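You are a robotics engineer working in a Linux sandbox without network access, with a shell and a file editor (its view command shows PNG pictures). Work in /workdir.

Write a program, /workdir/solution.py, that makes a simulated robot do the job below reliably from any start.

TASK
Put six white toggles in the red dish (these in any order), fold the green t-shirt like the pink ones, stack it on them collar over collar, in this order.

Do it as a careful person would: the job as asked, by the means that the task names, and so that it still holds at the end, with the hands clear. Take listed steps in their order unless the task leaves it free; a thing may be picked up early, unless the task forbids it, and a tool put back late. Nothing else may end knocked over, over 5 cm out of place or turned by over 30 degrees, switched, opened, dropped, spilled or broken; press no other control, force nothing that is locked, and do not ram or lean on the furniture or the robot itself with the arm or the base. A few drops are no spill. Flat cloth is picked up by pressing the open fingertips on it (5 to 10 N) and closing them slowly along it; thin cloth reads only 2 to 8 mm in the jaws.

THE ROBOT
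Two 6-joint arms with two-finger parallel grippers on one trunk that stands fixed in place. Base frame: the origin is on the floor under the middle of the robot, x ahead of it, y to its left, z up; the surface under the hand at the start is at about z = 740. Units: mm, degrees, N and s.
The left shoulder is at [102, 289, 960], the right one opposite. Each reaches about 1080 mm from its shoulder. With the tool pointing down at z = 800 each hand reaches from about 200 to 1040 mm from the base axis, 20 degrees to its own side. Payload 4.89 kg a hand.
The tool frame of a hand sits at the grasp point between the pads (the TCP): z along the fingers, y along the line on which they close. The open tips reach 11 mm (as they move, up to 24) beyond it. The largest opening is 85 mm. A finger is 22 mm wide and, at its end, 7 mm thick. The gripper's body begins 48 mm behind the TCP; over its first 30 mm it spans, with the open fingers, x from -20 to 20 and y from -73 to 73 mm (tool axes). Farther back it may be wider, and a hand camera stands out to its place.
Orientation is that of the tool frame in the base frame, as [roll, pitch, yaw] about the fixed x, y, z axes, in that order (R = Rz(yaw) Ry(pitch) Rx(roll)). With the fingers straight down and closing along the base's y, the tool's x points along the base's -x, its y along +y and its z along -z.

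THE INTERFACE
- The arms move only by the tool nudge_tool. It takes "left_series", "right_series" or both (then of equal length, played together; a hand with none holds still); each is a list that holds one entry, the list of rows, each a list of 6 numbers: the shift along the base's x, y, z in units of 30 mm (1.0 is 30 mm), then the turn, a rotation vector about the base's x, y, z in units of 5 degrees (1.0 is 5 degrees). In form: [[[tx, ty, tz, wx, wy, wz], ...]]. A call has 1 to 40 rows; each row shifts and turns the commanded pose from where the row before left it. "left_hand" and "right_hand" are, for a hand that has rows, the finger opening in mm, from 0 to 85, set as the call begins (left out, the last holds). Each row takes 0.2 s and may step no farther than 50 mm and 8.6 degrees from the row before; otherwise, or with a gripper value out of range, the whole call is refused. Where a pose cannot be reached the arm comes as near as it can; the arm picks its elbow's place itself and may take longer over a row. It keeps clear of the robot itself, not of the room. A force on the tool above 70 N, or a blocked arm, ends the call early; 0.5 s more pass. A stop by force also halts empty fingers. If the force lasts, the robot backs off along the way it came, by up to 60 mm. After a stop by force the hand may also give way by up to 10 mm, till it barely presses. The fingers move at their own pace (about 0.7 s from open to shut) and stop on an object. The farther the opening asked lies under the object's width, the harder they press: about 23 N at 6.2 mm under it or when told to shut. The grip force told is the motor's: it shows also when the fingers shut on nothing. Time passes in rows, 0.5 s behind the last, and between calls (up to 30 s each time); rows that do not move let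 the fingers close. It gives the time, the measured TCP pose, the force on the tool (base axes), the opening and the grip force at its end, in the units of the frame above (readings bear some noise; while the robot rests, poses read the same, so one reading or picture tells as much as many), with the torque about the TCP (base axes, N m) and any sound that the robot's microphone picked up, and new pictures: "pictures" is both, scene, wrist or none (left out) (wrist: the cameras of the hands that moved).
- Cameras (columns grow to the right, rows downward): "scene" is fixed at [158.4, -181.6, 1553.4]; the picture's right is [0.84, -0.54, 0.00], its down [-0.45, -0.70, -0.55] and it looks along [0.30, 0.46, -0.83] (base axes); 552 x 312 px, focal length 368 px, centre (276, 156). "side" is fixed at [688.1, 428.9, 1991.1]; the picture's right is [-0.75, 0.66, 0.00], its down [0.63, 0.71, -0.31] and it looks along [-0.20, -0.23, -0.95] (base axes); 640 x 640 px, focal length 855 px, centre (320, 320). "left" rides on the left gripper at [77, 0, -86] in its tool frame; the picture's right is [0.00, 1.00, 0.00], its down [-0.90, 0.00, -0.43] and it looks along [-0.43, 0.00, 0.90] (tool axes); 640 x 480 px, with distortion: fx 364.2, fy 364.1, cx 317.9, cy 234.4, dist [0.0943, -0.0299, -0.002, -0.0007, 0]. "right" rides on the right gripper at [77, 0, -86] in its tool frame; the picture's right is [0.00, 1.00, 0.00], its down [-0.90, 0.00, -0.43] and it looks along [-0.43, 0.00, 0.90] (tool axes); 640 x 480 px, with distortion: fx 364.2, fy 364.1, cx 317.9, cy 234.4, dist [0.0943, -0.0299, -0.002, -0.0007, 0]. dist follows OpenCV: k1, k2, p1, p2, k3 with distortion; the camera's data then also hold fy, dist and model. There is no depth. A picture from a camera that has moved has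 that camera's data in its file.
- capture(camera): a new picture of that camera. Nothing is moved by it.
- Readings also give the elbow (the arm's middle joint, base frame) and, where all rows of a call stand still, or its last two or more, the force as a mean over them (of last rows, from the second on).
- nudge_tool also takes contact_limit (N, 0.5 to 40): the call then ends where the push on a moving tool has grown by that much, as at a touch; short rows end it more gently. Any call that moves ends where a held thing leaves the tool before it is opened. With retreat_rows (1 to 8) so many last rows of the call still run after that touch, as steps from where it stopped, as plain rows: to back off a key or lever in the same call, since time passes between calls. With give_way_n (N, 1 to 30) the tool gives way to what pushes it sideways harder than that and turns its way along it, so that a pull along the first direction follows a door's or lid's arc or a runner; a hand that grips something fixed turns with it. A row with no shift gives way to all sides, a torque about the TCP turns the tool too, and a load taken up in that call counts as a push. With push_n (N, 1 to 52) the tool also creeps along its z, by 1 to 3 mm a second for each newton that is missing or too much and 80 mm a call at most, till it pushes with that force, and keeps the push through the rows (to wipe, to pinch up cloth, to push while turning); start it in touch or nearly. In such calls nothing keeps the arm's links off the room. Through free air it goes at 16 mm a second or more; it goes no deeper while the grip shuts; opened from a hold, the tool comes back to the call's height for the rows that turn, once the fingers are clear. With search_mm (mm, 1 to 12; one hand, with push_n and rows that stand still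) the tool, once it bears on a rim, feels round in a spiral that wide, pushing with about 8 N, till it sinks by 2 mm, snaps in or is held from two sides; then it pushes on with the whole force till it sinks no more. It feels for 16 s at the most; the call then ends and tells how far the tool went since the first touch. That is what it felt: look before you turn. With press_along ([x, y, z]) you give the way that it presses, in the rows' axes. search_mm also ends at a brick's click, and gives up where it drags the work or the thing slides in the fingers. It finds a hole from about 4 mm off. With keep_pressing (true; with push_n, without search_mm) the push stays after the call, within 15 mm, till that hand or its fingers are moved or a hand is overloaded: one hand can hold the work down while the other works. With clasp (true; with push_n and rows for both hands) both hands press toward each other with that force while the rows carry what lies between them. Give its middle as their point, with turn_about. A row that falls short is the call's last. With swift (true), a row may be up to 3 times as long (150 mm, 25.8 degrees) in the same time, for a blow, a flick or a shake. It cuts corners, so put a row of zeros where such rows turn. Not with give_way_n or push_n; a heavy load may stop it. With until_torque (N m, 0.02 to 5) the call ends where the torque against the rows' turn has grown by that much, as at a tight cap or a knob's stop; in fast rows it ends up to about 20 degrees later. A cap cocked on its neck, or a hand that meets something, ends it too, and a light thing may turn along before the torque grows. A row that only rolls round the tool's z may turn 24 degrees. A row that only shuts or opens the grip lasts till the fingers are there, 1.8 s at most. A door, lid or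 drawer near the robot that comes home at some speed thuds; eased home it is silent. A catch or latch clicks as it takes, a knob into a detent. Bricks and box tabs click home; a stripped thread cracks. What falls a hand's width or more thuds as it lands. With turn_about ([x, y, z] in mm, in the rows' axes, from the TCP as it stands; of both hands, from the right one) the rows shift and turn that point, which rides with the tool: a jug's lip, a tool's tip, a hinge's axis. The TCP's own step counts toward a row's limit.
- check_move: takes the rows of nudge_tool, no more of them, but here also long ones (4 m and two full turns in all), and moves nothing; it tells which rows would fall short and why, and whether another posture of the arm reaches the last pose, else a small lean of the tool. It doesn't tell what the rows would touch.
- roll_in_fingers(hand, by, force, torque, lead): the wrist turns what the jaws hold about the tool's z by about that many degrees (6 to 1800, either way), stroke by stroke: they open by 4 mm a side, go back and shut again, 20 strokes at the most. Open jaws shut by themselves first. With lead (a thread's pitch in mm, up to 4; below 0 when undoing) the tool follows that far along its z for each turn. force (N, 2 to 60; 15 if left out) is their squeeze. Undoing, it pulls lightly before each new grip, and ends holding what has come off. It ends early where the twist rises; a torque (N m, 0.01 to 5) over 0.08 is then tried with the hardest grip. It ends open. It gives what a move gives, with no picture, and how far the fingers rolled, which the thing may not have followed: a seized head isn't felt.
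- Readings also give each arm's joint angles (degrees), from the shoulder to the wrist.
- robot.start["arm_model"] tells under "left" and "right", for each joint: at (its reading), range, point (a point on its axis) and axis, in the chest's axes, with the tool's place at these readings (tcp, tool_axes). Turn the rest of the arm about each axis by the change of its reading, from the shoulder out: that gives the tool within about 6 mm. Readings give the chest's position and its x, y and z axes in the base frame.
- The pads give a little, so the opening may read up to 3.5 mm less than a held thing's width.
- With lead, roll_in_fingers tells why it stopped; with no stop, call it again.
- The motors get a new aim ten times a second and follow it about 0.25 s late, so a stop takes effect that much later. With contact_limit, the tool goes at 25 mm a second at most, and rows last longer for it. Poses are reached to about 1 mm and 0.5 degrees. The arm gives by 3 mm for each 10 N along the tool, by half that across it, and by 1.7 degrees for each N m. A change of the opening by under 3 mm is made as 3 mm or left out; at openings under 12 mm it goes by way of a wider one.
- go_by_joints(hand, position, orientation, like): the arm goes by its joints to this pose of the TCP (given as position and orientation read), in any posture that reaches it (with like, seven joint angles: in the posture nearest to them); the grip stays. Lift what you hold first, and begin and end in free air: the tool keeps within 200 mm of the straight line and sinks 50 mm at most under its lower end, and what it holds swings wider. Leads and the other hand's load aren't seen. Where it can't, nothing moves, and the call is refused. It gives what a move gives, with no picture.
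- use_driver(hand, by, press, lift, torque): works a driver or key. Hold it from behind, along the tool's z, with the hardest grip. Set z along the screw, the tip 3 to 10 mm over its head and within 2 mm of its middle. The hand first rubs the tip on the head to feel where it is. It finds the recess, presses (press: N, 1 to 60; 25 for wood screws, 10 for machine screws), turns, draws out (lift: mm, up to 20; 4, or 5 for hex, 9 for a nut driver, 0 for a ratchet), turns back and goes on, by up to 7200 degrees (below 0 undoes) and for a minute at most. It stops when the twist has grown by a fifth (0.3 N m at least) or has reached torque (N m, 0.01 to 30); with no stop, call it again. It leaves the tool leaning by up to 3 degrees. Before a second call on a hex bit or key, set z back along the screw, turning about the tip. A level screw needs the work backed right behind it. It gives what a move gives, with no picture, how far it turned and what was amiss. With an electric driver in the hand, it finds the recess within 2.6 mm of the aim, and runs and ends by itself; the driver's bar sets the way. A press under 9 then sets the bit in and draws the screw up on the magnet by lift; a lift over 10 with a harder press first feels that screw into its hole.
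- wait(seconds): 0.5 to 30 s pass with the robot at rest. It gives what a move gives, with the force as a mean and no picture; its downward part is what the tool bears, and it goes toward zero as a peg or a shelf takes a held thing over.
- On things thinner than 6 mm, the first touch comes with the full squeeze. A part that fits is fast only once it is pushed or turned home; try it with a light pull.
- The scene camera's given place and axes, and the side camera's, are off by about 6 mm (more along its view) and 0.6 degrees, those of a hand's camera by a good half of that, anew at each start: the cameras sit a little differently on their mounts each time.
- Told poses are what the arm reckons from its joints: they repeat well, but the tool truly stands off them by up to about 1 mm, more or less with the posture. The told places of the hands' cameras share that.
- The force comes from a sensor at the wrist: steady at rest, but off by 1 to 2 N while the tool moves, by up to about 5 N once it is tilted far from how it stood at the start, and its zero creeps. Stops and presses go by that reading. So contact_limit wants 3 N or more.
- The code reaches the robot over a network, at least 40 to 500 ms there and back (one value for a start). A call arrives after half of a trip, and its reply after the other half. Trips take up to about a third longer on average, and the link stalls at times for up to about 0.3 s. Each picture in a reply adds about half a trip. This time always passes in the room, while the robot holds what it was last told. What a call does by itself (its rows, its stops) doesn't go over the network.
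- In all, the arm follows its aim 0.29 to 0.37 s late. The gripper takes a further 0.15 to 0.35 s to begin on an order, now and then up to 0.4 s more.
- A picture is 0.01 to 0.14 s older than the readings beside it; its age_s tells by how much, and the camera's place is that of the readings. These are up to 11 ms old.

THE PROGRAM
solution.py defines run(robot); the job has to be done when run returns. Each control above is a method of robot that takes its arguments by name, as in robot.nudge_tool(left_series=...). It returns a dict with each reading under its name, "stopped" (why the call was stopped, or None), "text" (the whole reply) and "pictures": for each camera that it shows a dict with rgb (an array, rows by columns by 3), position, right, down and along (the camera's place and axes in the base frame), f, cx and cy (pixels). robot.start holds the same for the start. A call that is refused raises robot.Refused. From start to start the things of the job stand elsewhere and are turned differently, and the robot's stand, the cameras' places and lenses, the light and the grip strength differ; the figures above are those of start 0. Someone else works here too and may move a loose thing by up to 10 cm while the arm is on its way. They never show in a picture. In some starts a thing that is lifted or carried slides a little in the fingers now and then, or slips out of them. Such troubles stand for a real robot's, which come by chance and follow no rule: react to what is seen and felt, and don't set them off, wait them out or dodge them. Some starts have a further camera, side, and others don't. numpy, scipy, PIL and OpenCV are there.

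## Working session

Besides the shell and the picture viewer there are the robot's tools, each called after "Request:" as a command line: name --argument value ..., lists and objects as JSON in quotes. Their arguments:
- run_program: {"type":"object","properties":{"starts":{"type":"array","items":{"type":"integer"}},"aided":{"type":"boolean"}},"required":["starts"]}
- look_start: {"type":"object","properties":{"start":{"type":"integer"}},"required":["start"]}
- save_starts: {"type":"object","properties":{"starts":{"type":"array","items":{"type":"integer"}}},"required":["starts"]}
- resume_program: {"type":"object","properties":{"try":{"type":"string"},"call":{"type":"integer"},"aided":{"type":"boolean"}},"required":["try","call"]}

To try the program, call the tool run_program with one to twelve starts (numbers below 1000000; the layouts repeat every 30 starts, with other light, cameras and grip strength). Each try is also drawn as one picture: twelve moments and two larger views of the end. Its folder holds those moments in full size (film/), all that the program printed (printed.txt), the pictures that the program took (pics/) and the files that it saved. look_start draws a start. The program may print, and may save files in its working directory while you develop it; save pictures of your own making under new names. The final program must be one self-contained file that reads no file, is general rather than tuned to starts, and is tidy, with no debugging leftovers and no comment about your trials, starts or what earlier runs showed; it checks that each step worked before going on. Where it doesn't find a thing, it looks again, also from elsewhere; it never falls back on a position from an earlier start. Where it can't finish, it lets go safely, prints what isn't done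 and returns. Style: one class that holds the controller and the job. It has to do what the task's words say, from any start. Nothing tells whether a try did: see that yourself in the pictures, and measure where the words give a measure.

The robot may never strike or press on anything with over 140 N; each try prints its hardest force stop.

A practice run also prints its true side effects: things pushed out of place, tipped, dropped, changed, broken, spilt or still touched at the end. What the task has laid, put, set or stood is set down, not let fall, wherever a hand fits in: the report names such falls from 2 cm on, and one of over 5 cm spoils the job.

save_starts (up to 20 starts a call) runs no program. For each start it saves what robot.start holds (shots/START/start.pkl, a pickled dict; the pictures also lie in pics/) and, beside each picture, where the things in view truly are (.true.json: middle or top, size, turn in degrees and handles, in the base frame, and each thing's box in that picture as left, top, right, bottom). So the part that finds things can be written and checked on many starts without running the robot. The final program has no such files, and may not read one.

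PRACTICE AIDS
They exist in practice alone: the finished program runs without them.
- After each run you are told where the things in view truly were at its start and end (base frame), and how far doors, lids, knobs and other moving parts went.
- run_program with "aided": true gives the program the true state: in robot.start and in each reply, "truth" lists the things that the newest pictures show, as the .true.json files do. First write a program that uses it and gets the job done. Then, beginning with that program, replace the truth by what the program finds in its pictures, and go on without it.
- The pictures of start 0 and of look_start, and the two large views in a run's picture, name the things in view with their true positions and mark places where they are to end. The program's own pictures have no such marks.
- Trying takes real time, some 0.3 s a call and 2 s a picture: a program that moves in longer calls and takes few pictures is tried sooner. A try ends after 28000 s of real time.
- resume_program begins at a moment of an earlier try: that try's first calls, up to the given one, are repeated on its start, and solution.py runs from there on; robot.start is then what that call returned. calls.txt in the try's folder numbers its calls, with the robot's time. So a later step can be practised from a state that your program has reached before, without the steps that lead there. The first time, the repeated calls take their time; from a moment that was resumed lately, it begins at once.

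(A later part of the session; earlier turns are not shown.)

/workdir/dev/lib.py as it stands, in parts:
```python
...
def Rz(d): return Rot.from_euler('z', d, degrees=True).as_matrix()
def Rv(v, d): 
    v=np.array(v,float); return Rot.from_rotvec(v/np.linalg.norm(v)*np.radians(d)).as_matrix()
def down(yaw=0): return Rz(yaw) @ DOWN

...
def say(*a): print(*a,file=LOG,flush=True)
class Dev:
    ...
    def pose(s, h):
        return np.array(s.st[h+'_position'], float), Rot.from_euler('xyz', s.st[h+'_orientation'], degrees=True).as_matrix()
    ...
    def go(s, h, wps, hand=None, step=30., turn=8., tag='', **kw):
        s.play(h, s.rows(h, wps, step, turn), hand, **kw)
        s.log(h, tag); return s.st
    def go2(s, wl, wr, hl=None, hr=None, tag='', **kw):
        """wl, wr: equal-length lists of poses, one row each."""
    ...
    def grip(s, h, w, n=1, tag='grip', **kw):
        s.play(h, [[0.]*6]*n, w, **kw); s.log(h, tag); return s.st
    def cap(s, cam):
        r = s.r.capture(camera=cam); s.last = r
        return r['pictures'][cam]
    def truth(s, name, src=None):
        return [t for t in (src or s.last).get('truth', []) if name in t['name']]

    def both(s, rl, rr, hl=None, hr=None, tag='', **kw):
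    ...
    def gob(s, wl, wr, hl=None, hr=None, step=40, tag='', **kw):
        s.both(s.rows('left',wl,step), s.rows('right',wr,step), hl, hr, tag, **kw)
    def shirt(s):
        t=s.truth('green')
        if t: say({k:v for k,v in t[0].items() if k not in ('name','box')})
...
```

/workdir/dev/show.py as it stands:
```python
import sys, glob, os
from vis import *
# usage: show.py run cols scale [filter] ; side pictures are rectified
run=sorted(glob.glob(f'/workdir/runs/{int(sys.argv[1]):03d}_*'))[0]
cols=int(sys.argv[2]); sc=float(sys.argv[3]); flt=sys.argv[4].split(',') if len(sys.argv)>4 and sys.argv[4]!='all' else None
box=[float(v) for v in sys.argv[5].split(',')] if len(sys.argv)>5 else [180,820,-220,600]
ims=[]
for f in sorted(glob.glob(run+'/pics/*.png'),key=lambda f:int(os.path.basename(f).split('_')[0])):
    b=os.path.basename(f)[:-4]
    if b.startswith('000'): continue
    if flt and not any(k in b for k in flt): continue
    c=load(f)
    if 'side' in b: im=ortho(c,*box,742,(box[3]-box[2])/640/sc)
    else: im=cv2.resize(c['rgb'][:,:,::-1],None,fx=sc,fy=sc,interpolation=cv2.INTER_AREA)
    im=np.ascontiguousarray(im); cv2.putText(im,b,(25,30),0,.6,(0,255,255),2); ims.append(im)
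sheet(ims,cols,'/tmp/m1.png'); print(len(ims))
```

View /tmp/m1.png

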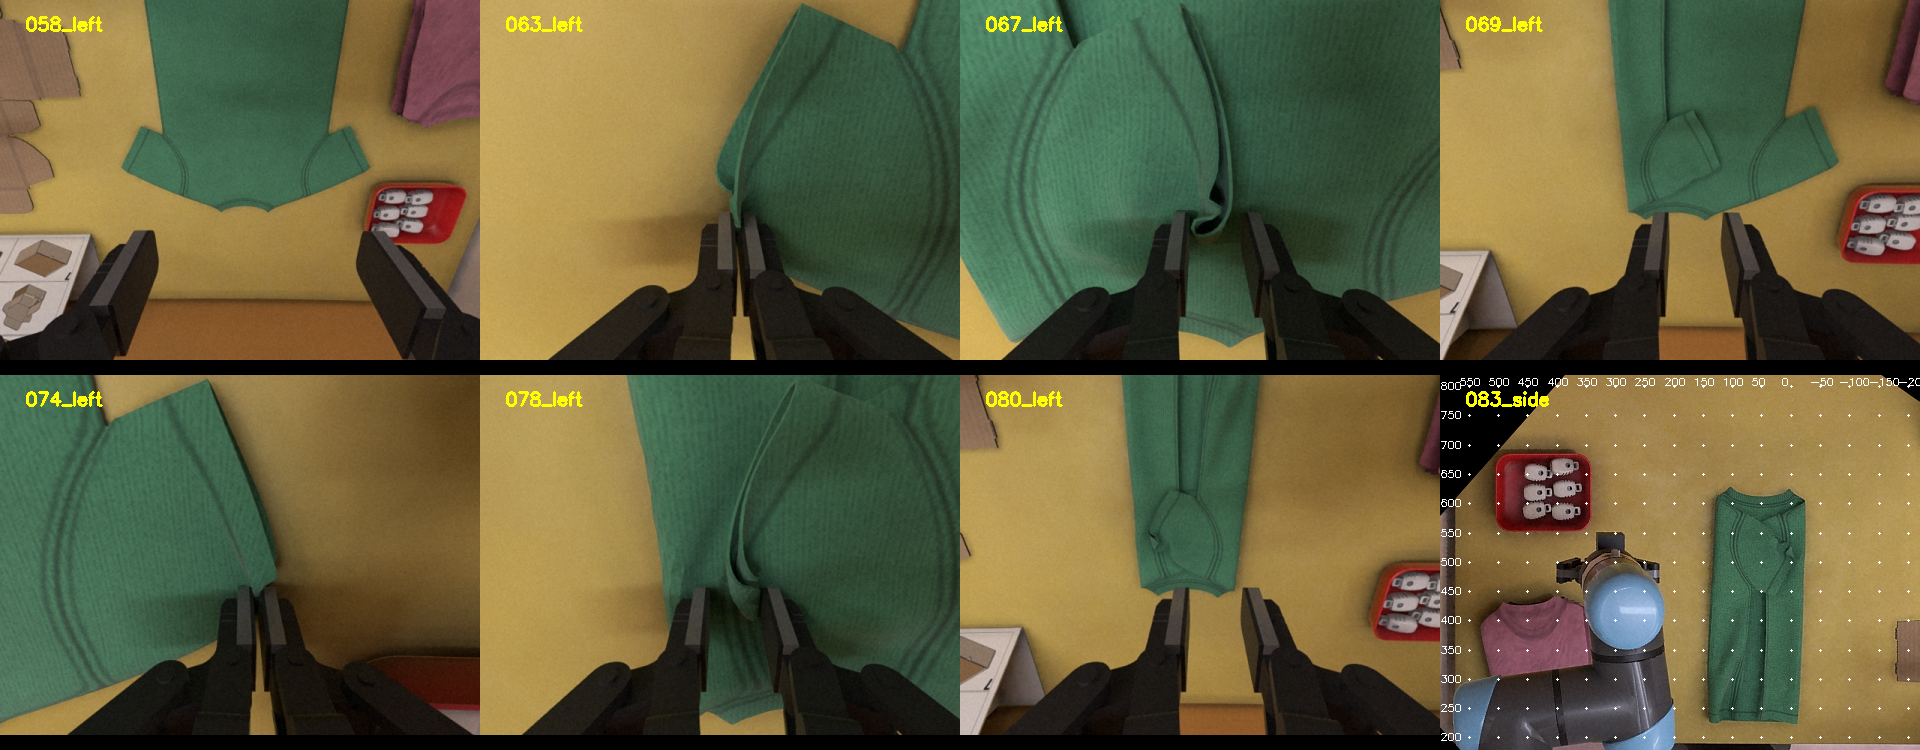

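```bash
cd /workdir/dev && cat > e5.py <<'EOF'
def side_fold(d, x0, y0, sg, line=85, bite_s=24, bite_h=22, zs=781, zh=779):
    W=32
    ph=np.array([x0+14, y0+sg*(151-bite_h+W/2)]); ps=np.array([x0+303, y0+sg*(230-bite_s+W/2)])
    Rl=down(0); Rr=down(0)
    d.gob([((*ps,850),Rl),((*ps,770),None,25)], [((*ph,850),Rr),((*ph,770),None,25)], W, W, tag='above')
    d.both(Z*3,Z*3,W,W,push_n=6,tag='press')
    d.both(Z*3,Z*3,0,0,push_n=6,tag='pinch')
    rh=151-bite_h-line; rs=230-bite_s-line
    yl=(ph[1]-sg*rh)
    wl=[];wr=[]
    for a in np.radians(np.linspace(0,180,21)[1:]):
        e=a/np.pi
        wl.append(((ps[0], yl+sg*rs*np.cos(a), 766+0.8*rs*np.sin(a)+e*(zs-766)),Rl))
        wr.append(((ph[0], yl+sg*rh*np.cos(a), 766+0.9*rh*np.sin(a)+e*(zh-766)),Rr))
    d.go2(wl,wr)
    d.both(Z,Z,24,24,tag='open'); d.cap('left')
    pl=d.pose('left')[0]; pr=d.pose('right')[0]
    o=np.array([0,-sg,0])
    d.gob([(pl+o*55,None,8),(pl+o*55+(0,0,60),None,15),((x0+190,y0,1040),None)],[(pr+o*40,None,6),(pr+o*40+(0,0,60),None,15),((x0+100,y0-280,950),None)],hl=24)
    d.cap('left'); d.shirt()
    return d.truth('green')[0]
def half(d,x0,y0,zend=786,L=372):
    W=44; bite=30; gy=66
    x=x0+bite-W/2
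    Rl=down(-90); Rr=down(90)
    d.gob([((x+60,y0+gy+40,900),Rl),((x,y0+gy,820),Rl),((x,y0+gy,776),None,25)], [((x+60,y0-gy-40,900),Rr),((x,y0-gy,820),Rr),((x,y0-gy,776),None,25)], W, W, tag='above')
    d.both(Z*3,Z*3,W,W,push_n=6,tag='press')
    d.both(Z*3,Z*3,0,0,push_n=6,tag='pinch')
    d.cap('left')
    r=L/2-bite; xc=x+r
    wl=[];wr=[]
    for a in np.radians(np.linspace(0,180,27)[1:]):
        e=a/np.pi; px=xc-r*np.cos(a); pz=768+0.75*r*np.sin(a)+e*(zend-768)
        wl.append(((px,y0+gy,pz),Rl)); wr.append(((px,y0-gy,pz),Rr))
    d.go2(wl[:13],wr[:13]); d.cap('left'); d.cap('scene')
    d.go2(wl[13:],wr[13:])
    d.both(Z,Z,24,24,tag='open'); d.cap('left')
    pl=d.pose('left')[0]; pr=d.pose('right')[0]
    o=np.array([1,0,0])
    d.gob([(pl+o*55,None,8),(pl+o*55+(0,0,60),None,15),((x0+300,y0+250,1000),down(0))],[(pr+o*55,None,8),(pr+o*55+(0,0,60),None,15),((x0+100,y0-280,950),down(0))],hl=24)
    d.cap('side'); d.shirt()
    d.go('left',[((x0+250,y0,950),down(0))],hand=85); d.cap('left')
def run(robot):
    d = Dev(robot); d.last = robot.start
    t=side_fold(d,240,110,-1)
    t=side_fold(d,t['own_corners'][1][0],t['own_corners'][1][1]-151,1,zs=786)
    c=np.array(t['corners']); c=c[np.argsort(c[:,0])[:2]].mean(0)
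    half(d,c[0],c[1])
EOF
cat lib.py e5.py > ../solution.py
```

```text
(no output)
```

Request:
resume_program --try "003_start0" --call 41 --aided true

```text
start 0: the program ran to its end; ended at 174 s after 30 calls; force stops 0; side effects: white toggle was let fall 5 cm into its place; white toggle was let fall 3 cm into its place; picture: runs/007_start0/film.png
truly, at the start (base frame, mm): white toggle middle [515.0, 110.0, 752.0], turned -160.0 degrees; red dish middle [621.0, 434.0, 757.0], turned -89.0 degrees; white toggle middle [445.0, 40.0, 752.0], turned -50.0 degrees; white toggle middle [309.0, 50.0, 752.0], turned -131.0 degrees; white toggle middle [301.0, 175.0, 752.0], turned -87.0 degrees; white toggle middle [464.0, 182.0, 752.0], turned -108.0 degrees; white toggle middle [385.0, 115.0, 752.0], turned -10.0 degrees; green t-shirt middle [445.0, 110.0, 742.0], its own corners (two of the hem, then the upper outer ends) [[240.0, -41.0, 742.0], [240.0, 261.0, 743.0], [546.0, 340.0, 743.0], [546.0, -120.0, 743.0]], the middle of its top edge [625.0, 110.0, 742.0], 100% lying open; folded pink t-shirt middle [353.0, 443.0, 770.0], turned -82.0 degrees; folded pink t-shirt middle [348.0, 439.0, 750.0], turned -84.0 degrees; brown mailer left lid wing middle [530.0, -290.0, 741.0], turned to 0.0 degrees (shut 90.0, open 0.0); brown mailer left inner wall middle [355.0, -201.0, 741.0], turned to 0.0 degrees (shut 90.0, open 0.0); brown mailer left back ear middle [442.0, -280.0, 741.0], turned to 0.0 degrees (shut 90.0, open 0.0); brown mailer left wall top middle [355.0, -235.0, 741.0], turned to 0.0 degrees (shut 90.0, open 0.0); brown mailer left outer wall middle [355.0, -270.0, 741.0], turned to -0.0 degrees (shut 90.0, open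 0.0); brown mailer lid middle [529.0, -390.0, 741.0], turned to -0.0 degrees (shut 90.0, open 0.0)
truly, at the end (base frame, mm): white toggle middle [596.0, 444.0, 753.0], turned -170.0 degrees; red dish middle [626.0, 433.0, 757.0], turned -90.0 degrees; white toggle middle [593.0, 395.0, 753.0], turned -178.0 degrees; white toggle middle [625.0, 442.0, 753.0], turned -179.0 degrees; white toggle middle [632.0, 392.0, 753.0], turned -175.0 degrees; white toggle middle [658.0, 442.0, 754.0], turned 173.0 degrees; white toggle middle [669.0, 397.0, 756.0], turned -175.0 degrees; green t-shirt middle [498.0, 110.0, 754.0], its own corners (two of the hem, then the upper outer ends) [[590.0, 91.0, 747.0], [572.0, 125.0, 755.0], [511.0, 67.0, 758.0], [518.0, 161.0, 753.0]], the middle of its top edge [604.0, 111.0, 742.0], 26% lying open; brown mailer left inner wall middle [355.0, -201.0, 741.0], turned to 0.0 degrees (shut 90.0, open 0.0); brown mailer left wall top middle [355.0, -235.0, 741.0], turned to 0.0 degrees (shut 90.0, open 0.0); brown mailer left outer wall middle [355.0, -270.0, 741.0], turned to -0.0 degrees (shut 90.0, open 0.0); brown mailer left front ear middle [268.0, -280.0, 741.0], turned to -0.0 degrees (shut 90.0, open 0.0); brown mailer left back ear middle [442.0, -280.0, 741.0], turned to 0.0 degrees (shut 90.0, open 0.0); brown mailer middle [355.0, -390.0, 741.0], turned -90.0 degrees; brown mailer front wall middle [267.0, -390.0, 741.0], turned to 0.0 degrees (shut 90.0, open 0.0); brown mailer left lid wing middle [530.0, -290.0, 741.0], turned to 0.0 degrees (shut 90.0, open 0.0)
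truly, parts that move: brown mailer left lid wing turns from 90 (shut) to 0 (open) degrees: 0 at the start, 0 to 0 on the way, 0 at the end; brown mailer left inner wall turns from 90 (shut) to 0 (open) degrees: 0 at the start, 0 to 0 on the way, 0 at the end; brown mailer left back ear turns from 90 (shut) to 0 (open) degrees: 0 at the start, 0 to 0 on the way, 0 at the end; brown mailer left wall top turns from 90 (shut) to 0 (open) degrees: 0 at the start, 0 to 0 on the way, 0 at the end; brown mailer left outer wall turns from 90 (shut) to 0 (open) degrees: -0 at the start, -0 to -0 on the way, -0 at the end; brown mailer lid turns from 90 (shut) to 0 (open) degrees: -0 at the start, -0 to -0 on the way, -0 at the end; brown mailer back wall turns from 90 (shut) to 0 (open) degrees: -0 at the start, -0 to -0 on the way, -0 at the end; brown mailer left front ear turns from 90 (shut) to 0 (open) degrees: -0 at the start, -0 to -0 on the way, -0 at the end
```

```bash
cd /workdir/dev; grep -v 'above\|press' ../runs/007_start0/log.txt | cut -c1-300 | tail -22; python3 show.py 7 4 0.75; tail -16 ../runs/007_start0/calls.txt | tr '\n' ';'
```

```text
{'centre': [440.0, 126.0, 744.0], 'corners': [[617.0, 24.0, 751.0], [539.0, 327.0, 742.0], [235.0, 243.0, 742.0], [239.0, 16.0, 750.0]], 'top_z': 759.0, 'own_corners': [[242.0, 76.0, 756.0], [235.0, 243.0, 742.0], [539.0, 327.0, 742.0], [535.0, 159.0, 752.0]], 'lies_open': 0.79, 'neck': [621.0, 98.0
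[pinch] t=137.0 left p=[537.9, 313.0, 766.1] o=[-179.7, 0.2, -180.0] F=[-0.4, -0.2, 5.9] w=2.0 g=7.6 stop=None
[pinch] t=137.0 right p=[249.0, 237.0, 766.3] o=[-179.9, 0.4, -179.6] F=[-0.4, -0.7, 6.9] w=2.4 g=22.8 stop=None
[] t=141.8 left p=[537.9, 72.6, 783.8] o=[179.8, -0.2, 180.0] F=[0.7, 0.1, 0.7] w=2.0 g=6.6 stop=None
[] t=141.8 right p=[249.1, 149.4, 776.5] o=[-179.8, -0.3, 179.9] F=[-0.3, 0.0, 0.4] w=2.4 g=22.7 stop=None
[open] t=143.4 left p=[537.8, 72.6, 783.8] o=[179.9, -0.2, 180.0] F=[0.7, -0.3, 0.5] w=24.0 g=0.2 stop=None
[open] t=143.4 right p=[249.1, 149.5, 776.6] o=[-179.8, -0.3, 179.9] F=[-0.4, 0.0, 0.1] w=24.4 g=0.0 stop=None
[] t=148.2 left p=[425.0, 91.7, 1040.0] o=[179.9, -0.2, 180.0] F=[0.5, -1.0, -0.5] w=24.0 g=0.0 stop=None
[] t=148.2 right p=[334.1, -188.3, 949.7] o=[-180.0, -0.3, 179.9] F=[0.3, 0.0, -0.2] w=24.4 g=0.0 stop=None
{'centre': [437.0, 110.0, 747.0], 'corners': [[614.0, 38.0, 751.0], [613.0, 186.0, 750.0], [233.0, 179.0, 753.0], [236.0, 30.0, 750.0]], 'top_z': 772.0, 'own_corners': [[239.0, 89.0, 757.0], [246.0, 119.0, 756.0], [524.0, 70.0, 762.0], [530.0, 160.0, 758.0]], 'lies_open': 0.5, 'neck': [617.0, 112.0,
[pinch] t=156.9 left p=[242.3, 171.3, 768.0] o=[179.7, 0.2, 90.2] F=[0.2, 0.4, 6.3] w=2.4 g=22.9 stop=None
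[pinch] t=156.9 right p=[243.6, 38.4, 769.9] o=[-179.8, 0.2, -90.3] F=[0.3, -0.2, 5.2] w=2.9 g=22.5 stop=None
[] t=160.3 left p=[398.8, 170.6, 892.5] o=[-179.9, -0.1, 90.2] F=[0.0, -0.9, 0.0] w=2.4 g=22.4 stop=None
[] t=160.3 right p=[397.8, 38.2, 892.1] o=[179.9, -0.2, -89.8] F=[-0.1, 0.5, 0.0] w=2.9 g=23.1 stop=None
[] t=163.9 left p=[553.6, 169.8, 786.5] o=[-179.9, -0.1, 89.7] F=[0.1, -0.6, 0.8] w=2.4 g=23.0 stop=None
[] t=163.9 right p=[554.0, 38.5, 786.3] o=[-180.0, 0.2, -89.8] F=[-0.3, 0.0, 1.1] w=2.9 g=22.6 stop=None
[open] t=165.3 left p=[553.9, 170.3, 786.2] o=[-179.9, -0.1, 89.7] F=[0.5, 0.1, 0.9] w=24.4 g=0.0 stop=None
[open] t=165.3 right p=[554.0, 38.5, 786.2] o=[-180.0, 0.2, -89.8] F=[-0.3, 0.1, 0.5] w=23.5 g=0.1 stop=None
[] t=170.9 left p=[535.1, 353.6, 999.6] o=[180.0, 0.0, 179.9] F=[0.7, -1.2, 0.4] w=24.4 g=0.1 stop=None
[] t=170.9 right p=[334.4, -175.0, 949.3] o=[-179.9, 0.0, 179.8] F=[0.1, 0.0, -0.5] w=23.5 g=0.1 stop=None
{'centre': [498.0, 110.0, 754.0], 'corners': [[600.0, 36.0, 750.0], [600.0, 186.0, 749.0], [413.0, 188.0, 749.0], [421.0, 29.0, 752.0]], 'top_z': 785.0, 'own_corners': [[590.0, 91.0, 747.0], [572.0, 125.0, 755.0], [511.0, 67.0, 758.0], [518.0, 161.0, 753.0]], 'lies_open': 0.26, 'neck': [604.0, 111.0
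[] t=173.6 left p=[484.8, 104.4, 949.8] o=[179.8, 0.0, 180.0] F=[0.1, -1.2, 0.7] w=85.1 g=0.0 stop=None
11
56 148.2 s nudge_tool;57 148.3 s capture;58 152.5 s nudge_tool;59 153.9 s nudge_tool;60 156.9 s nudge_tool;61 156.9 s capture;62 160.3 s nudge_tool;63 160.4 s capture;64 160.5 s capture;65 163.9 s nudge_tool;66 165.3 s nudge_tool;67 165.4 s capture;68 170.9 s nudge_tool;69 170.9 s capture;70 173.6 s nudge_tool;71 173.6 s capture;
```

View /tmp/m1.png

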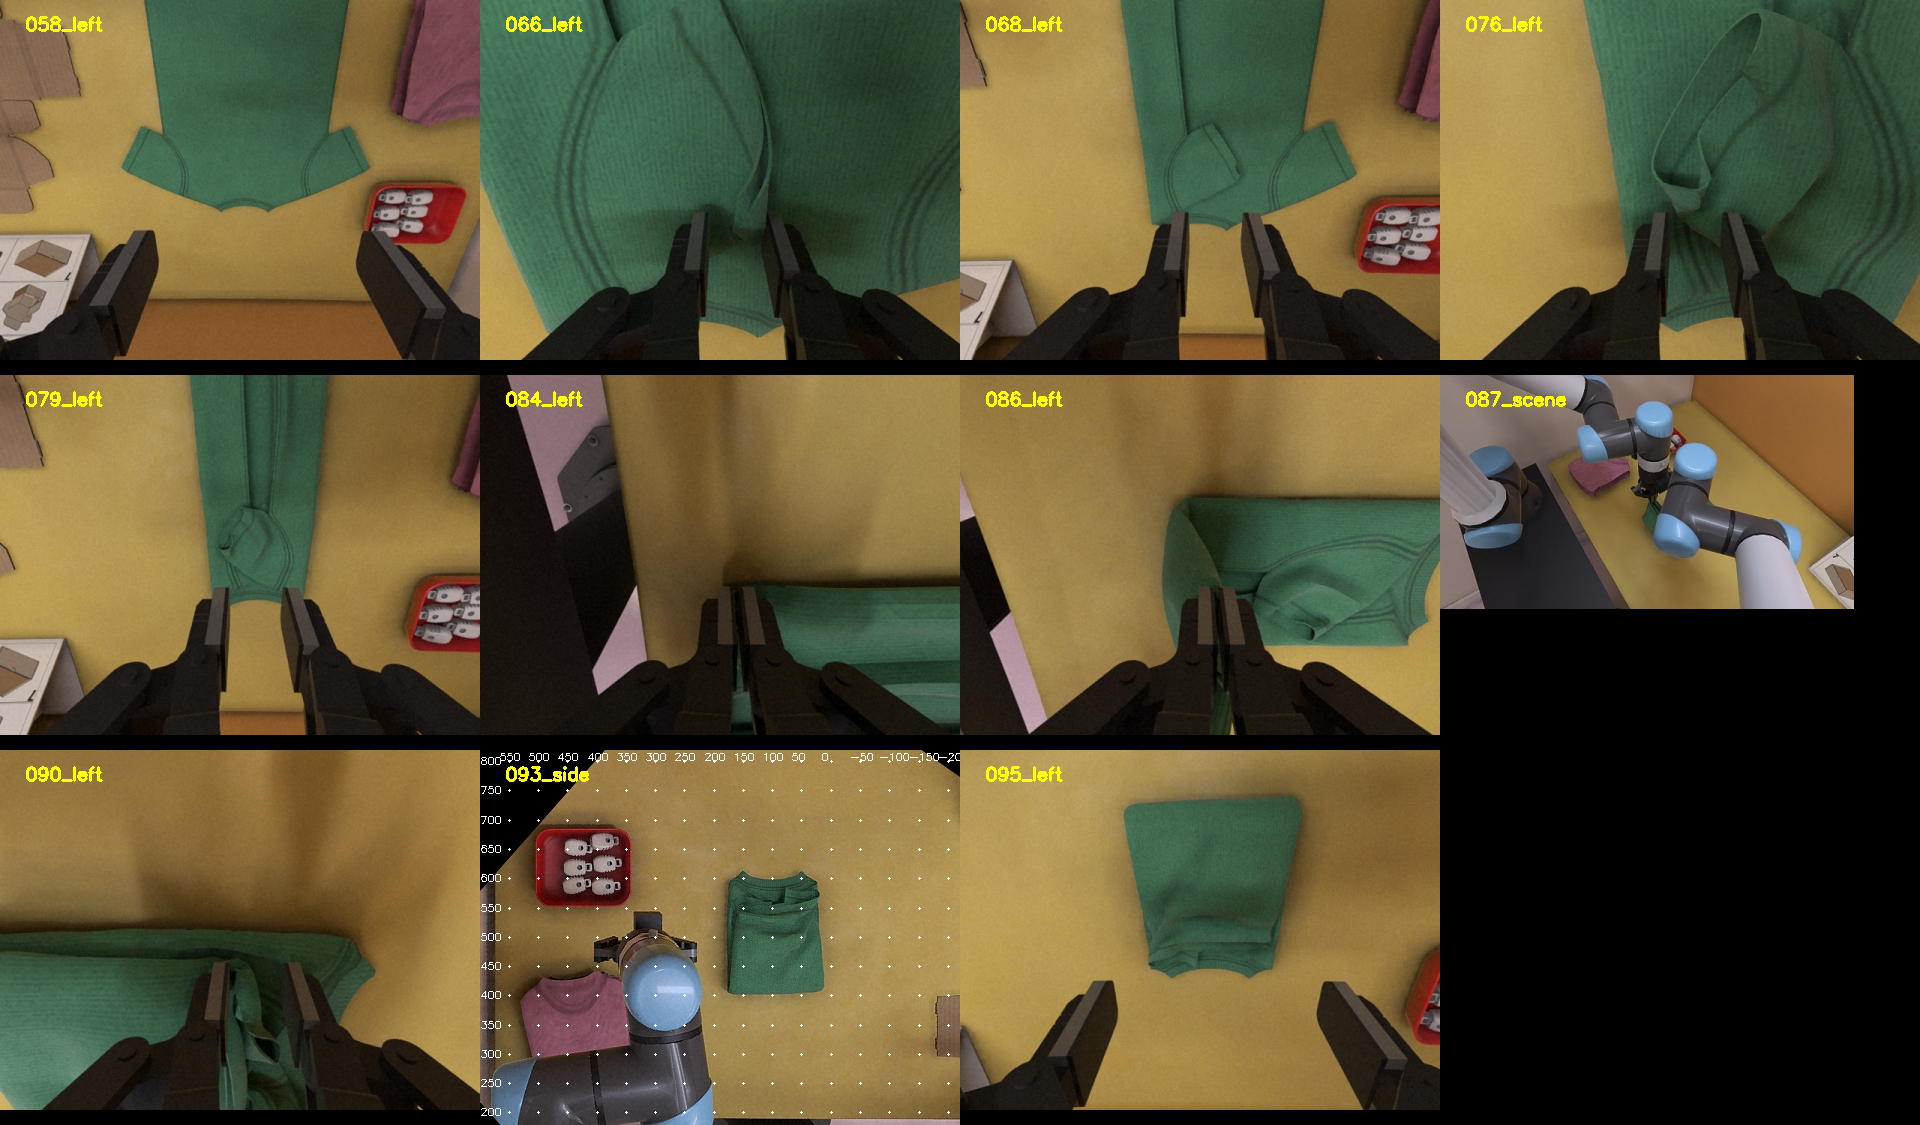

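```bash
cd /workdir/dev && cat > e6.py <<'EOF'
def run(robot):
    d = Dev(robot); d.last = robot.start
    xf,y0=413,109
    W=52; bite=38
    x=xf+bite-W/2
    R=down(-90)
    d.go('right',[((560,-230,860),Rv((1,0,0),50)@down(90))],hand=85,step=45)
    d.go('left',[((x,y0,850),R),((x,y0,785),None,25)],hand=W,step=45)
    d.grip('left',W,n=3,push_n=7)
    d.cap('right')
    d.grip('left',0,n=3,push_n=7)
    d.cap('right'); d.cap('left')
    r=165; xc=x+r
    w=[((xc-r*np.cos(a),y0,770+r*np.sin(a)),R) for a in np.radians(np.linspace(0,90,13)[1:])]
    d.go('left',w[:6]); d.cap('right')
    d.go('left',w[6:]+[((xc,y0,1000),R,15)]); d.cap('right')
    d.go('left',[((xc,y0,1000),down(0))]); d.cap('right')
    R=down(90)
    d.go('left',[((xc,y0,1000),R)]); d.cap('right')
    w=[((xc-r*np.cos(a)+10,y0,774+r*np.sin(a)),R) for a in np.radians(np.linspace(90,0,13))]
    d.go('left',w[:7],step=15); d.cap('right')
    d.go('left',w[7:],step=15); d.cap('right')
    d.grip('left',30); d.cap('right'); d.cap('left')
    p=d.pose('left')[0]
    d.go('left',[(p+(-10,0,60),None,10),((490,y0,950),down(0))]); d.grip('left',85); d.cap('left'); d.cap('right'); d.shirt()
EOF
cat lib.py e6.py > ../solution.py
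```

```text
(no output)
```

Request:
resume_program --try "007_start0" --call 71 --aided true

```text
start 0: the program ran to its end; ended at 215 s after 26 calls; force stops 0; side effects: white toggle was let fall 5 cm into its place; white toggle was let fall 3 cm into its place; picture: runs/008_start0/film.png
truly, at the start (base frame, mm): white toggle middle [515.0, 110.0, 752.0], turned -160.0 degrees; red dish middle [621.0, 434.0, 757.0], turned -89.0 degrees; white toggle middle [445.0, 40.0, 752.0], turned -50.0 degrees; white toggle middle [309.0, 50.0, 752.0], turned -131.0 degrees; white toggle middle [301.0, 175.0, 752.0], turned -87.0 degrees; white toggle middle [464.0, 182.0, 752.0], turned -108.0 degrees; white toggle middle [385.0, 115.0, 752.0], turned -10.0 degrees; green t-shirt middle [445.0, 110.0, 742.0], its own corners (two of the hem, then the upper outer ends) [[240.0, -41.0, 742.0], [240.0, 261.0, 743.0], [546.0, 340.0, 743.0], [546.0, -120.0, 743.0]], the middle of its top edge [625.0, 110.0, 742.0], 100% lying open; folded pink t-shirt middle [353.0, 443.0, 770.0], turned -82.0 degrees; folded pink t-shirt middle [348.0, 439.0, 750.0], turned -84.0 degrees; brown mailer left lid wing middle [530.0, -290.0, 741.0], turned to 0.0 degrees (shut 90.0, open 0.0); brown mailer left inner wall middle [355.0, -201.0, 741.0], turned to 0.0 degrees (shut 90.0, open 0.0); brown mailer left back ear middle [442.0, -280.0, 741.0], turned to 0.0 degrees (shut 90.0, open 0.0); brown mailer left wall top middle [355.0, -235.0, 741.0], turned to 0.0 degrees (shut 90.0, open 0.0); brown mailer left outer wall middle [355.0, -270.0, 741.0], turned to -0.0 degrees (shut 90.0, open 0.0); brown mailer lid middle [529.0, -390.0, 741.0], turned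 to -0.0 degrees (shut 90.0, open 0.0)
truly, at the end (base frame, mm): white toggle middle [596.0, 444.0, 753.0], turned -170.0 degrees; red dish middle [626.0, 433.0, 757.0], turned -90.0 degrees; white toggle middle [593.0, 395.0, 753.0], turned -178.0 degrees; white toggle middle [625.0, 442.0, 753.0], turned -179.0 degrees; white toggle middle [632.0, 392.0, 753.0], turned -175.0 degrees; white toggle middle [658.0, 442.0, 754.0], turned 173.0 degrees; white toggle middle [669.0, 397.0, 756.0], turned -175.0 degrees; green t-shirt middle [524.0, 105.0, 757.0], its own corners (two of the hem, then the upper outer ends) [[551.0, 179.0, 741.0], [555.0, 78.0, 742.0], [569.0, 129.0, 741.0], [607.0, 82.0, 746.0]], the middle of its top edge [630.0, 110.0, 746.0], 28% lying open; brown mailer left lid wing middle [530.0, -290.0, 741.0], turned to 0.0 degrees (shut 90.0, open 0.0); brown mailer left back ear middle [442.0, -280.0, 741.0], turned to 0.0 degrees (shut 90.0, open 0.0); brown mailer lid middle [529.0, -390.0, 741.0], turned to -0.0 degrees (shut 90.0, open 0.0); brown mailer tuck flap middle [612.0, -390.0, 741.0], turned to -0.0 degrees (shut 90.0, open 0.0); brown mailer back wall middle [443.0, -390.0, 741.0], turned to -0.0 degrees (shut 90.0, open 0.0); brown mailer left wall top middle [355.0, -235.0, 741.0], turned to 0.0 degrees (shut 90.0, open 0.0); brown mailer left inner wall middle [355.0, -201.0, 741.0], turned to 0.0 degrees (shut 90.0, open 0.0); brown mailer left outer wall middle [355.0, -270.0, 741.0], turned to -0.0 degrees (shut 90.0, open 0.0)
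truly, parts that move: brown mailer left lid wing turns from 90 (shut) to 0 (open) degrees: 0 at the start, 0 to 0 on the way, 0 at the end; brown mailer left inner wall turns from 90 (shut) to 0 (open) degrees: 0 at the start, 0 to 0 on the way, 0 at the end; brown mailer left back ear turns from 90 (shut) to 0 (open) degrees: 0 at the start, 0 to 0 on the way, 0 at the end; brown mailer left wall top turns from 90 (shut) to 0 (open) degrees: 0 at the start, 0 to 0 on the way, 0 at the end; brown mailer left outer wall turns from 90 (shut) to 0 (open) degrees: -0 at the start, -0 to -0 on the way, -0 at the end; brown mailer lid turns from 90 (shut) to 0 (open) degrees: -0 at the start, -0 to -0 on the way, -0 at the end; brown mailer back wall turns from 90 (shut) to 0 (open) degrees: -0 at the start, -0 to -0 on the way, -0 at the end; brown mailer left front ear turns from 90 (shut) to 0 (open) degrees: -0 at the start, -0 to -0 on the way, -0 at the end
```

```bash
cd /workdir/dev; cat ../runs/008_start0/log.txt | cut -c1-300 | tail -22; python3 show.py 8 4 0.7
```

```text
[] t=177.1 right p=[559.6, -229.2, 859.6] o=[179.7, 50.0, -90.1] F=[-1.1, -1.3, 0.6] w=85.1 g=0.0 stop=None
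[] t=180.8 left p=[425.9, 109.3, 786.2] o=[-180.0, -0.2, 90.0] F=[0.1, -1.6, 1.1] w=52.4 g=0.1 stop=None
[grip] t=182.2 left p=[425.9, 109.3, 780.5] o=[179.9, -0.1, 90.0] F=[0.5, -0.3, 0.3] w=52.4 g=0.1 stop=None
[grip] t=186.5 left p=[425.8, 108.4, 769.9] o=[179.8, -0.1, 90.0] F=[-0.1, -1.4, 6.9] w=4.0 g=22.7 stop=None
[] t=188.7 left p=[473.0, 110.4, 884.0] o=[-179.8, 0.3, 90.0] F=[0.7, -0.7, -0.2] w=3.5 g=23.1 stop=None
[] t=191.7 left p=[589.7, 108.7, 999.9] o=[180.0, -0.1, 90.0] F=[1.0, -1.1, -0.9] w=3.5 g=22.8 stop=None
[] t=195.0 left p=[589.6, 108.7, 1000.2] o=[179.9, -0.1, 179.9] F=[0.6, 0.4, 0.0] w=3.5 g=22.8 stop=None
[] t=198.3 left p=[589.6, 108.8, 999.9] o=[179.9, -0.2, -89.9] F=[0.0, 0.0, -0.6] w=3.5 g=22.9 stop=None
[] t=202.7 left p=[483.7, 108.8, 891.5] o=[-179.9, 0.3, -90.1] F=[0.7, -0.1, 0.1] w=3.5 g=22.8 stop=None
[] t=205.9 left p=[435.4, 109.0, 775.4] o=[-179.7, -0.1, -89.8] F=[1.1, -0.5, 6.1] w=3.5 g=22.6 stop=None
[grip] t=208.3 left p=[435.7, 108.8, 776.6] o=[-179.6, -0.1, -89.8] F=[0.9, -0.7, 0.9] w=30.4 g=0.1 stop=None
[] t=213.2 left p=[489.6, 109.0, 946.1] o=[179.8, -0.2, -180.0] F=[0.9, -0.8, -0.1] w=30.4 g=0.1 stop=None
[grip] t=215.0 left p=[489.7, 108.8, 946.0] o=[179.8, -0.1, -180.0] F=[1.2, -1.0, -0.1] w=85.1 g=0.2 stop=None
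{'centre': [524.0, 105.0, 757.0], 'corners': [[642.0, 161.0, 773.0], [451.0, 168.0, 754.0], [425.0, 42.0, 758.0], [635.0, 29.0, 749.0]], 'top_z': 783.0, 'own_corners': [[551.0, 179.0, 741.0], [555.0, 78.0, 742.0], [569.0, 129.0, 741.0], [607.0, 82.0, 746.0]], 'lies_open': 0.28, 'neck': [630.0, 110.0
14
```

View /tmp/m1.png

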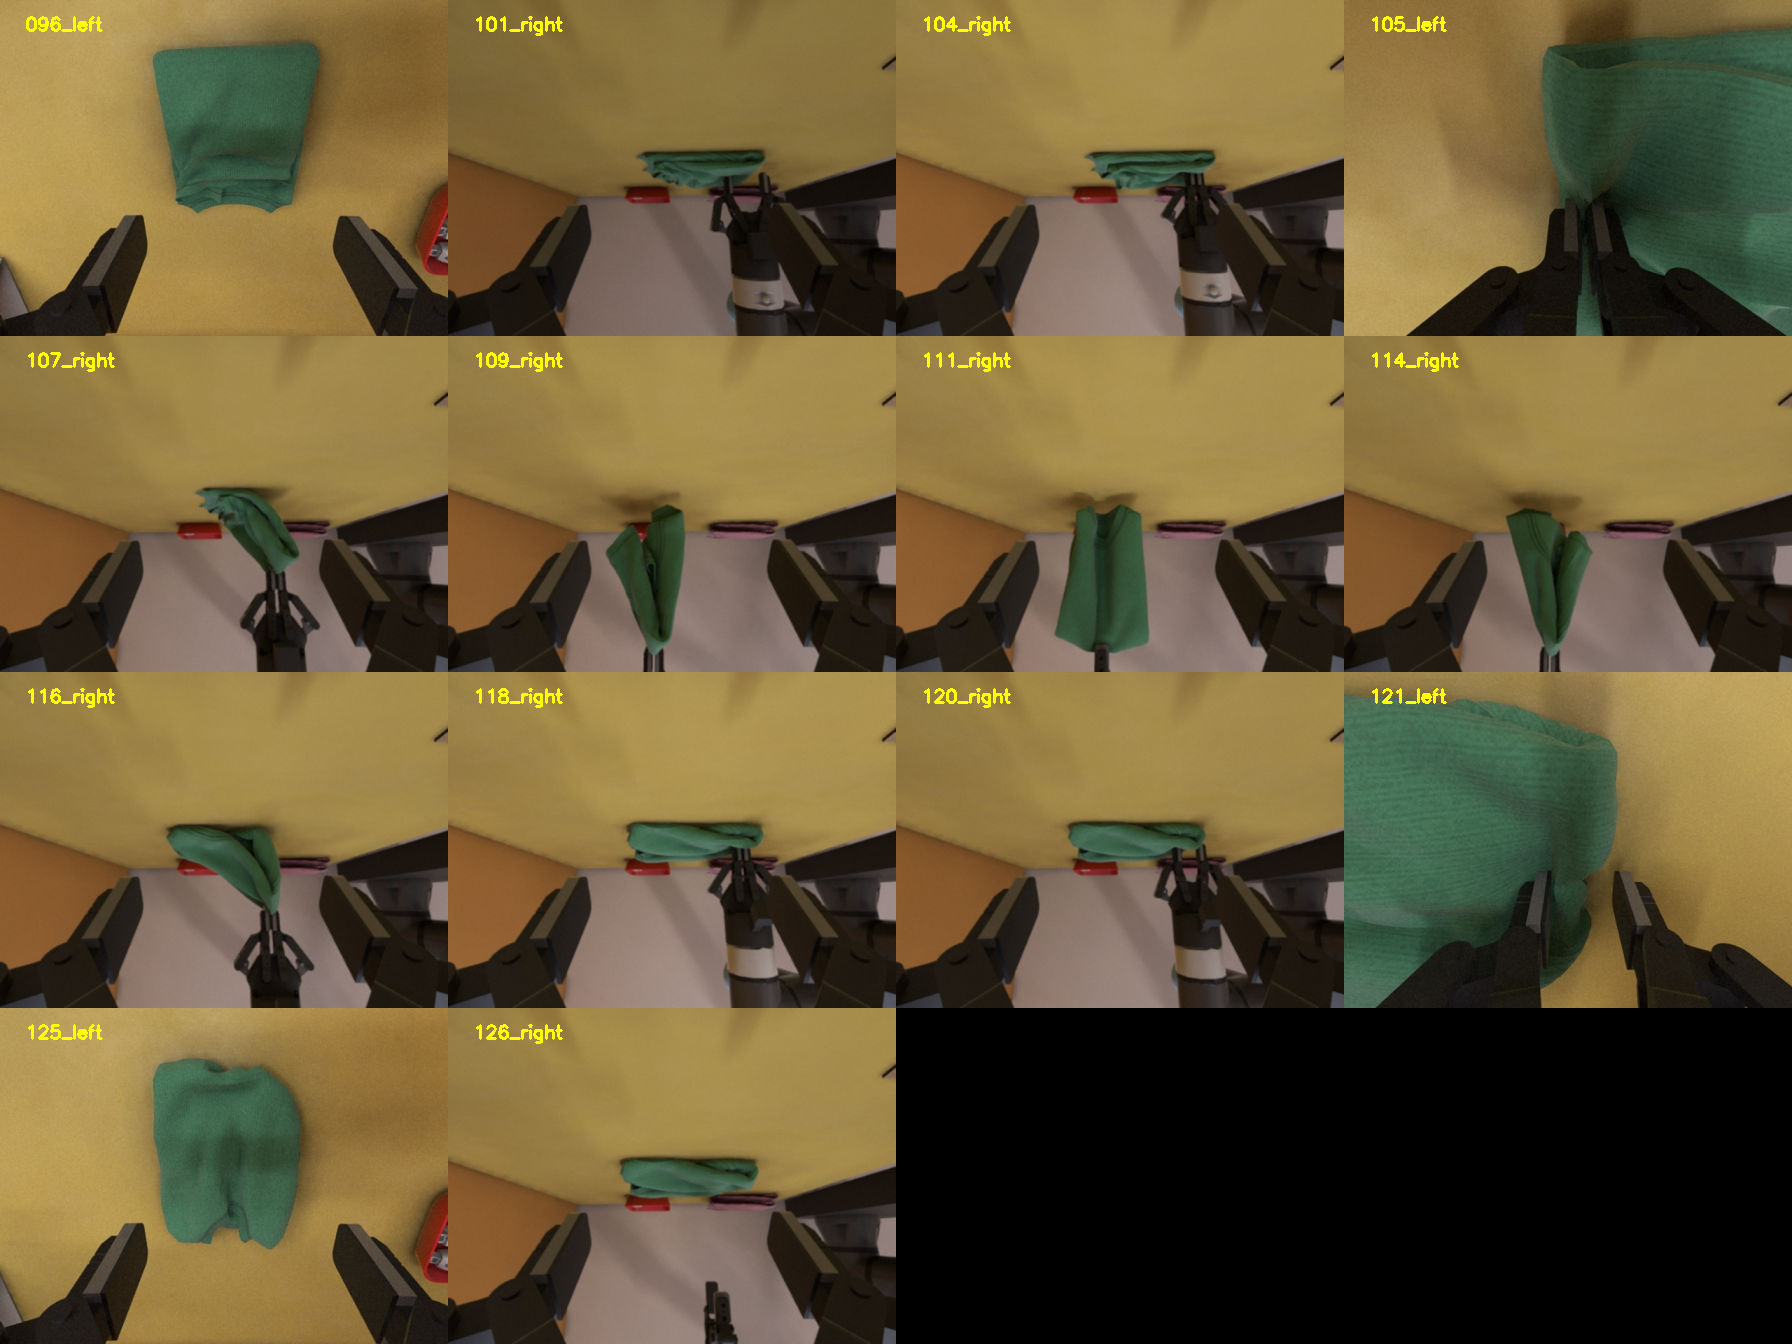

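```bash
cd /workdir/dev && cat > e7.py <<'EOF'
def run(robot):
    d = Dev(robot); d.last = robot.start
    c=np.array([505,109.])
    d.go('right',[((620,-100,900),Rv((1,0,0),35)@down(-90))],hand=85,step=45)
    d.go('left',[((*c,850),down(45)),((*c,785),None,25)],hand=80,step=45)
    d.go('left',[((*c,750),None,3)],contact_limit=4)
    d.grip('left',80,n=3,push_n=4)
    p=d.pose('left')[0]
    d.go('left',[(p,down(-45))],turn=5); d.cap('right')
    d.go('left',[(p+(0,0,80),None),(p+(-40,0,200),down(0))]); d.cap('left'); d.shirt()
    t=d.truth('green')[0]; cs=np.array(t['corners']); e=cs[np.argsort(-cs[:,1])[:2],:2]; m=e.mean(0)
    v=e[0]-e[1]; a=(np.degrees(np.arctan2(v[1],v[0]))+90)%180-90; say('edge',m,a)
    n=Rz(a)[:2,:2]@np.array([0,1.])
    W=56; bite=42; q=m-n*(bite-W/2)
    d.go('left',[((*q,850),down(a)),((*q,780),None,25)],hand=W,step=45)
    d.go('left',[((*q,750),None,3)],contact_limit=4)
    d.grip('left',W,n=3,push_n=8)
    d.grip('left',0,n=3,push_n=8)
    d.cap('left'); d.cap('right')
    # tow
    pc=np.array([353,443.]); ax=pc+Rz(8)[:2,:2]@np.array([25,0.])
    d.go('left',[((ax[0]+20,230,800),down(0)),((ax[0],320,850),None)],step=12); d.cap('right'); d.cap('scene')
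    T=Rv((1,0,0),35)
    d.go('left',[((ax[0],400,850),Rv((1,0,0),15)@down(0)),((ax[0],ax[1]+100,840),T@down(0))],step=10); d.cap('right'); d.cap('scene')
    w=[]
    for f in np.linspace(0,1,21)[1:]:
        an=90+98*f; r=100+8*f
        w.append(((*(ax+r*np.array([np.cos(np.radians(an)),np.sin(np.radians(an))])),840-18*f),Rv((1,0,0),35*(1-f))@Rv((0,1,0),20*f)@down(98*f)))
    d.go('left',w[:10]); d.cap('right'); d.cap('scene')
    d.go('left',w[10:]); d.cap('right'); 
    p=d.pose('left')[0]
    d.go('left',[(p-(0,0,25),None,3)],contact_limit=3)
    d.grip('left',30)
    p=d.pose('left')[0]
    d.go('left',[(p+(0,0,60),None,10),((400,330,1000),down(0))]); d.grip('left',85); d.cap('left'); d.cap('right'); d.cap('scene'); d.shirt()
EOF
cat lib.py e7.py > ../solution.py
```

```text
(no output)
```

Request:
resume_program --try "007_start0" --call 71 --aided true

```text
start 0: the program ran to its end; ended at 226 s after 32 calls; force stops 0; side effects: white toggle was let fall 5 cm into its place; white toggle was let fall 3 cm into its place; picture: runs/009_start0/film.png
truly, at the start (base frame, mm): white toggle middle [515.0, 110.0, 752.0], turned -160.0 degrees; red dish middle [621.0, 434.0, 757.0], turned -89.0 degrees; white toggle middle [445.0, 40.0, 752.0], turned -50.0 degrees; white toggle middle [309.0, 50.0, 752.0], turned -131.0 degrees; white toggle middle [301.0, 175.0, 752.0], turned -87.0 degrees; white toggle middle [464.0, 182.0, 752.0], turned -108.0 degrees; white toggle middle [385.0, 115.0, 752.0], turned -10.0 degrees; green t-shirt middle [445.0, 110.0, 742.0], its own corners (two of the hem, then the upper outer ends) [[240.0, -41.0, 742.0], [240.0, 261.0, 743.0], [546.0, 340.0, 743.0], [546.0, -120.0, 743.0]], the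 middle of its top edge [625.0, 110.0, 742.0], 100% lying open; folded pink t-shirt middle [353.0, 443.0, 770.0], turned -82.0 degrees; folded pink t-shirt middle [348.0, 439.0, 750.0], turned -84.0 degrees; brown mailer left lid wing middle [530.0, -290.0, 741.0], turned to 0.0 degrees (shut 90.0, open 0.0); brown mailer left inner wall middle [355.0, -201.0, 741.0], turned to 0.0 degrees (shut 90.0, open 0.0); brown mailer left back ear middle [442.0, -280.0, 741.0], turned to 0.0 degrees (shut 90.0, open 0.0); brown mailer left wall top middle [355.0, -235.0, 741.0], turned to 0.0 degrees (shut 90.0, open 0.0); brown mailer left outer wall middle [355.0, -270.0, 741.0], turned to -0.0 degrees (shut 90.0, open 0.0); brown mailer lid middle [529.0, -390.0, 741.0], turned to -0.0 degrees (shut 90.0, open 0.0)
truly, at the end (base frame, mm): white toggle middle [596.0, 444.0, 753.0], turned -170.0 degrees; red dish middle [626.0, 433.0, 757.0], turned -90.0 degrees; white toggle middle [593.0, 395.0, 753.0], turned -178.0 degrees; white toggle middle [625.0, 442.0, 753.0], turned -179.0 degrees; white toggle middle [632.0, 392.0, 753.0], turned -175.0 degrees; white toggle middle [658.0, 442.0, 754.0], turned 173.0 degrees; white toggle middle [669.0, 397.0, 756.0], turned -175.0 degrees; green t-shirt middle [314.0, 445.0, 792.0], its own corners (two of the hem, then the upper outer ends) [[409.0, 436.0, 786.0], [385.0, 471.0, 789.0], [332.0, 404.0, 798.0], [321.0, 508.0, 792.0]], the middle of its top edge [418.0, 463.0, 782.0], 25% lying open; folded pink t-shirt middle [358.0, 444.0, 770.0], turned -82.0 degrees; brown mailer left lid wing middle [530.0, -290.0, 741.0], turned to 0.0 degrees (shut 90.0, open 0.0); folded pink t-shirt middle [354.0, 440.0, 750.0],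 turned -84.0 degrees; brown mailer left back ear middle [442.0, -280.0, 741.0], turned to 0.0 degrees (shut 90.0, open 0.0); brown mailer left inner wall middle [355.0, -201.0, 741.0], turned to 0.0 degrees (shut 90.0, open 0.0); brown mailer tuck flap middle [612.0, -390.0, 741.0], turned to -0.0 degrees (shut 90.0, open 0.0); brown mailer left wall top middle [355.0, -235.0, 741.0], turned to 0.0 degrees (shut 90.0, open 0.0); brown mailer lid middle [529.0, -390.0, 741.0], turned to -0.0 degrees (shut 90.0, open 0.0)
truly, parts that move: brown mailer left lid wing turns from 90 (shut) to 0 (open) degrees: 0 at the start, 0 to 0 on the way, 0 at the end; brown mailer left inner wall turns from 90 (shut) to 0 (open) degrees: 0 at the start, 0 to 0 on the way, 0 at the end; brown mailer left back ear turns from 90 (shut) to 0 (open) degrees: 0 at the start, 0 to 0 on the way, 0 at the end; brown mailer left wall top turns from 90 (shut) to 0 (open) degrees: 0 at the start, 0 to 0 on the way, 0 at the end; brown mailer left outer wall turns from 90 (shut) to 0 (open) degrees: -0 at the start, -0 to -0 on the way, -0 at the end; brown mailer lid turns from 90 (shut) to 0 (open) degrees: -0 at the start, -0 to -0 on the way, -0 at the end; brown mailer left front ear turns from 90 (shut) to 0 (open) degrees: -0 at the start, -0 to -0 on the way, -0 at the end; brown mailer front wall turns from 90 (shut) to 0 (open) degrees: 0 at the start, 0 to 0 on the way, 0 at the end
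```

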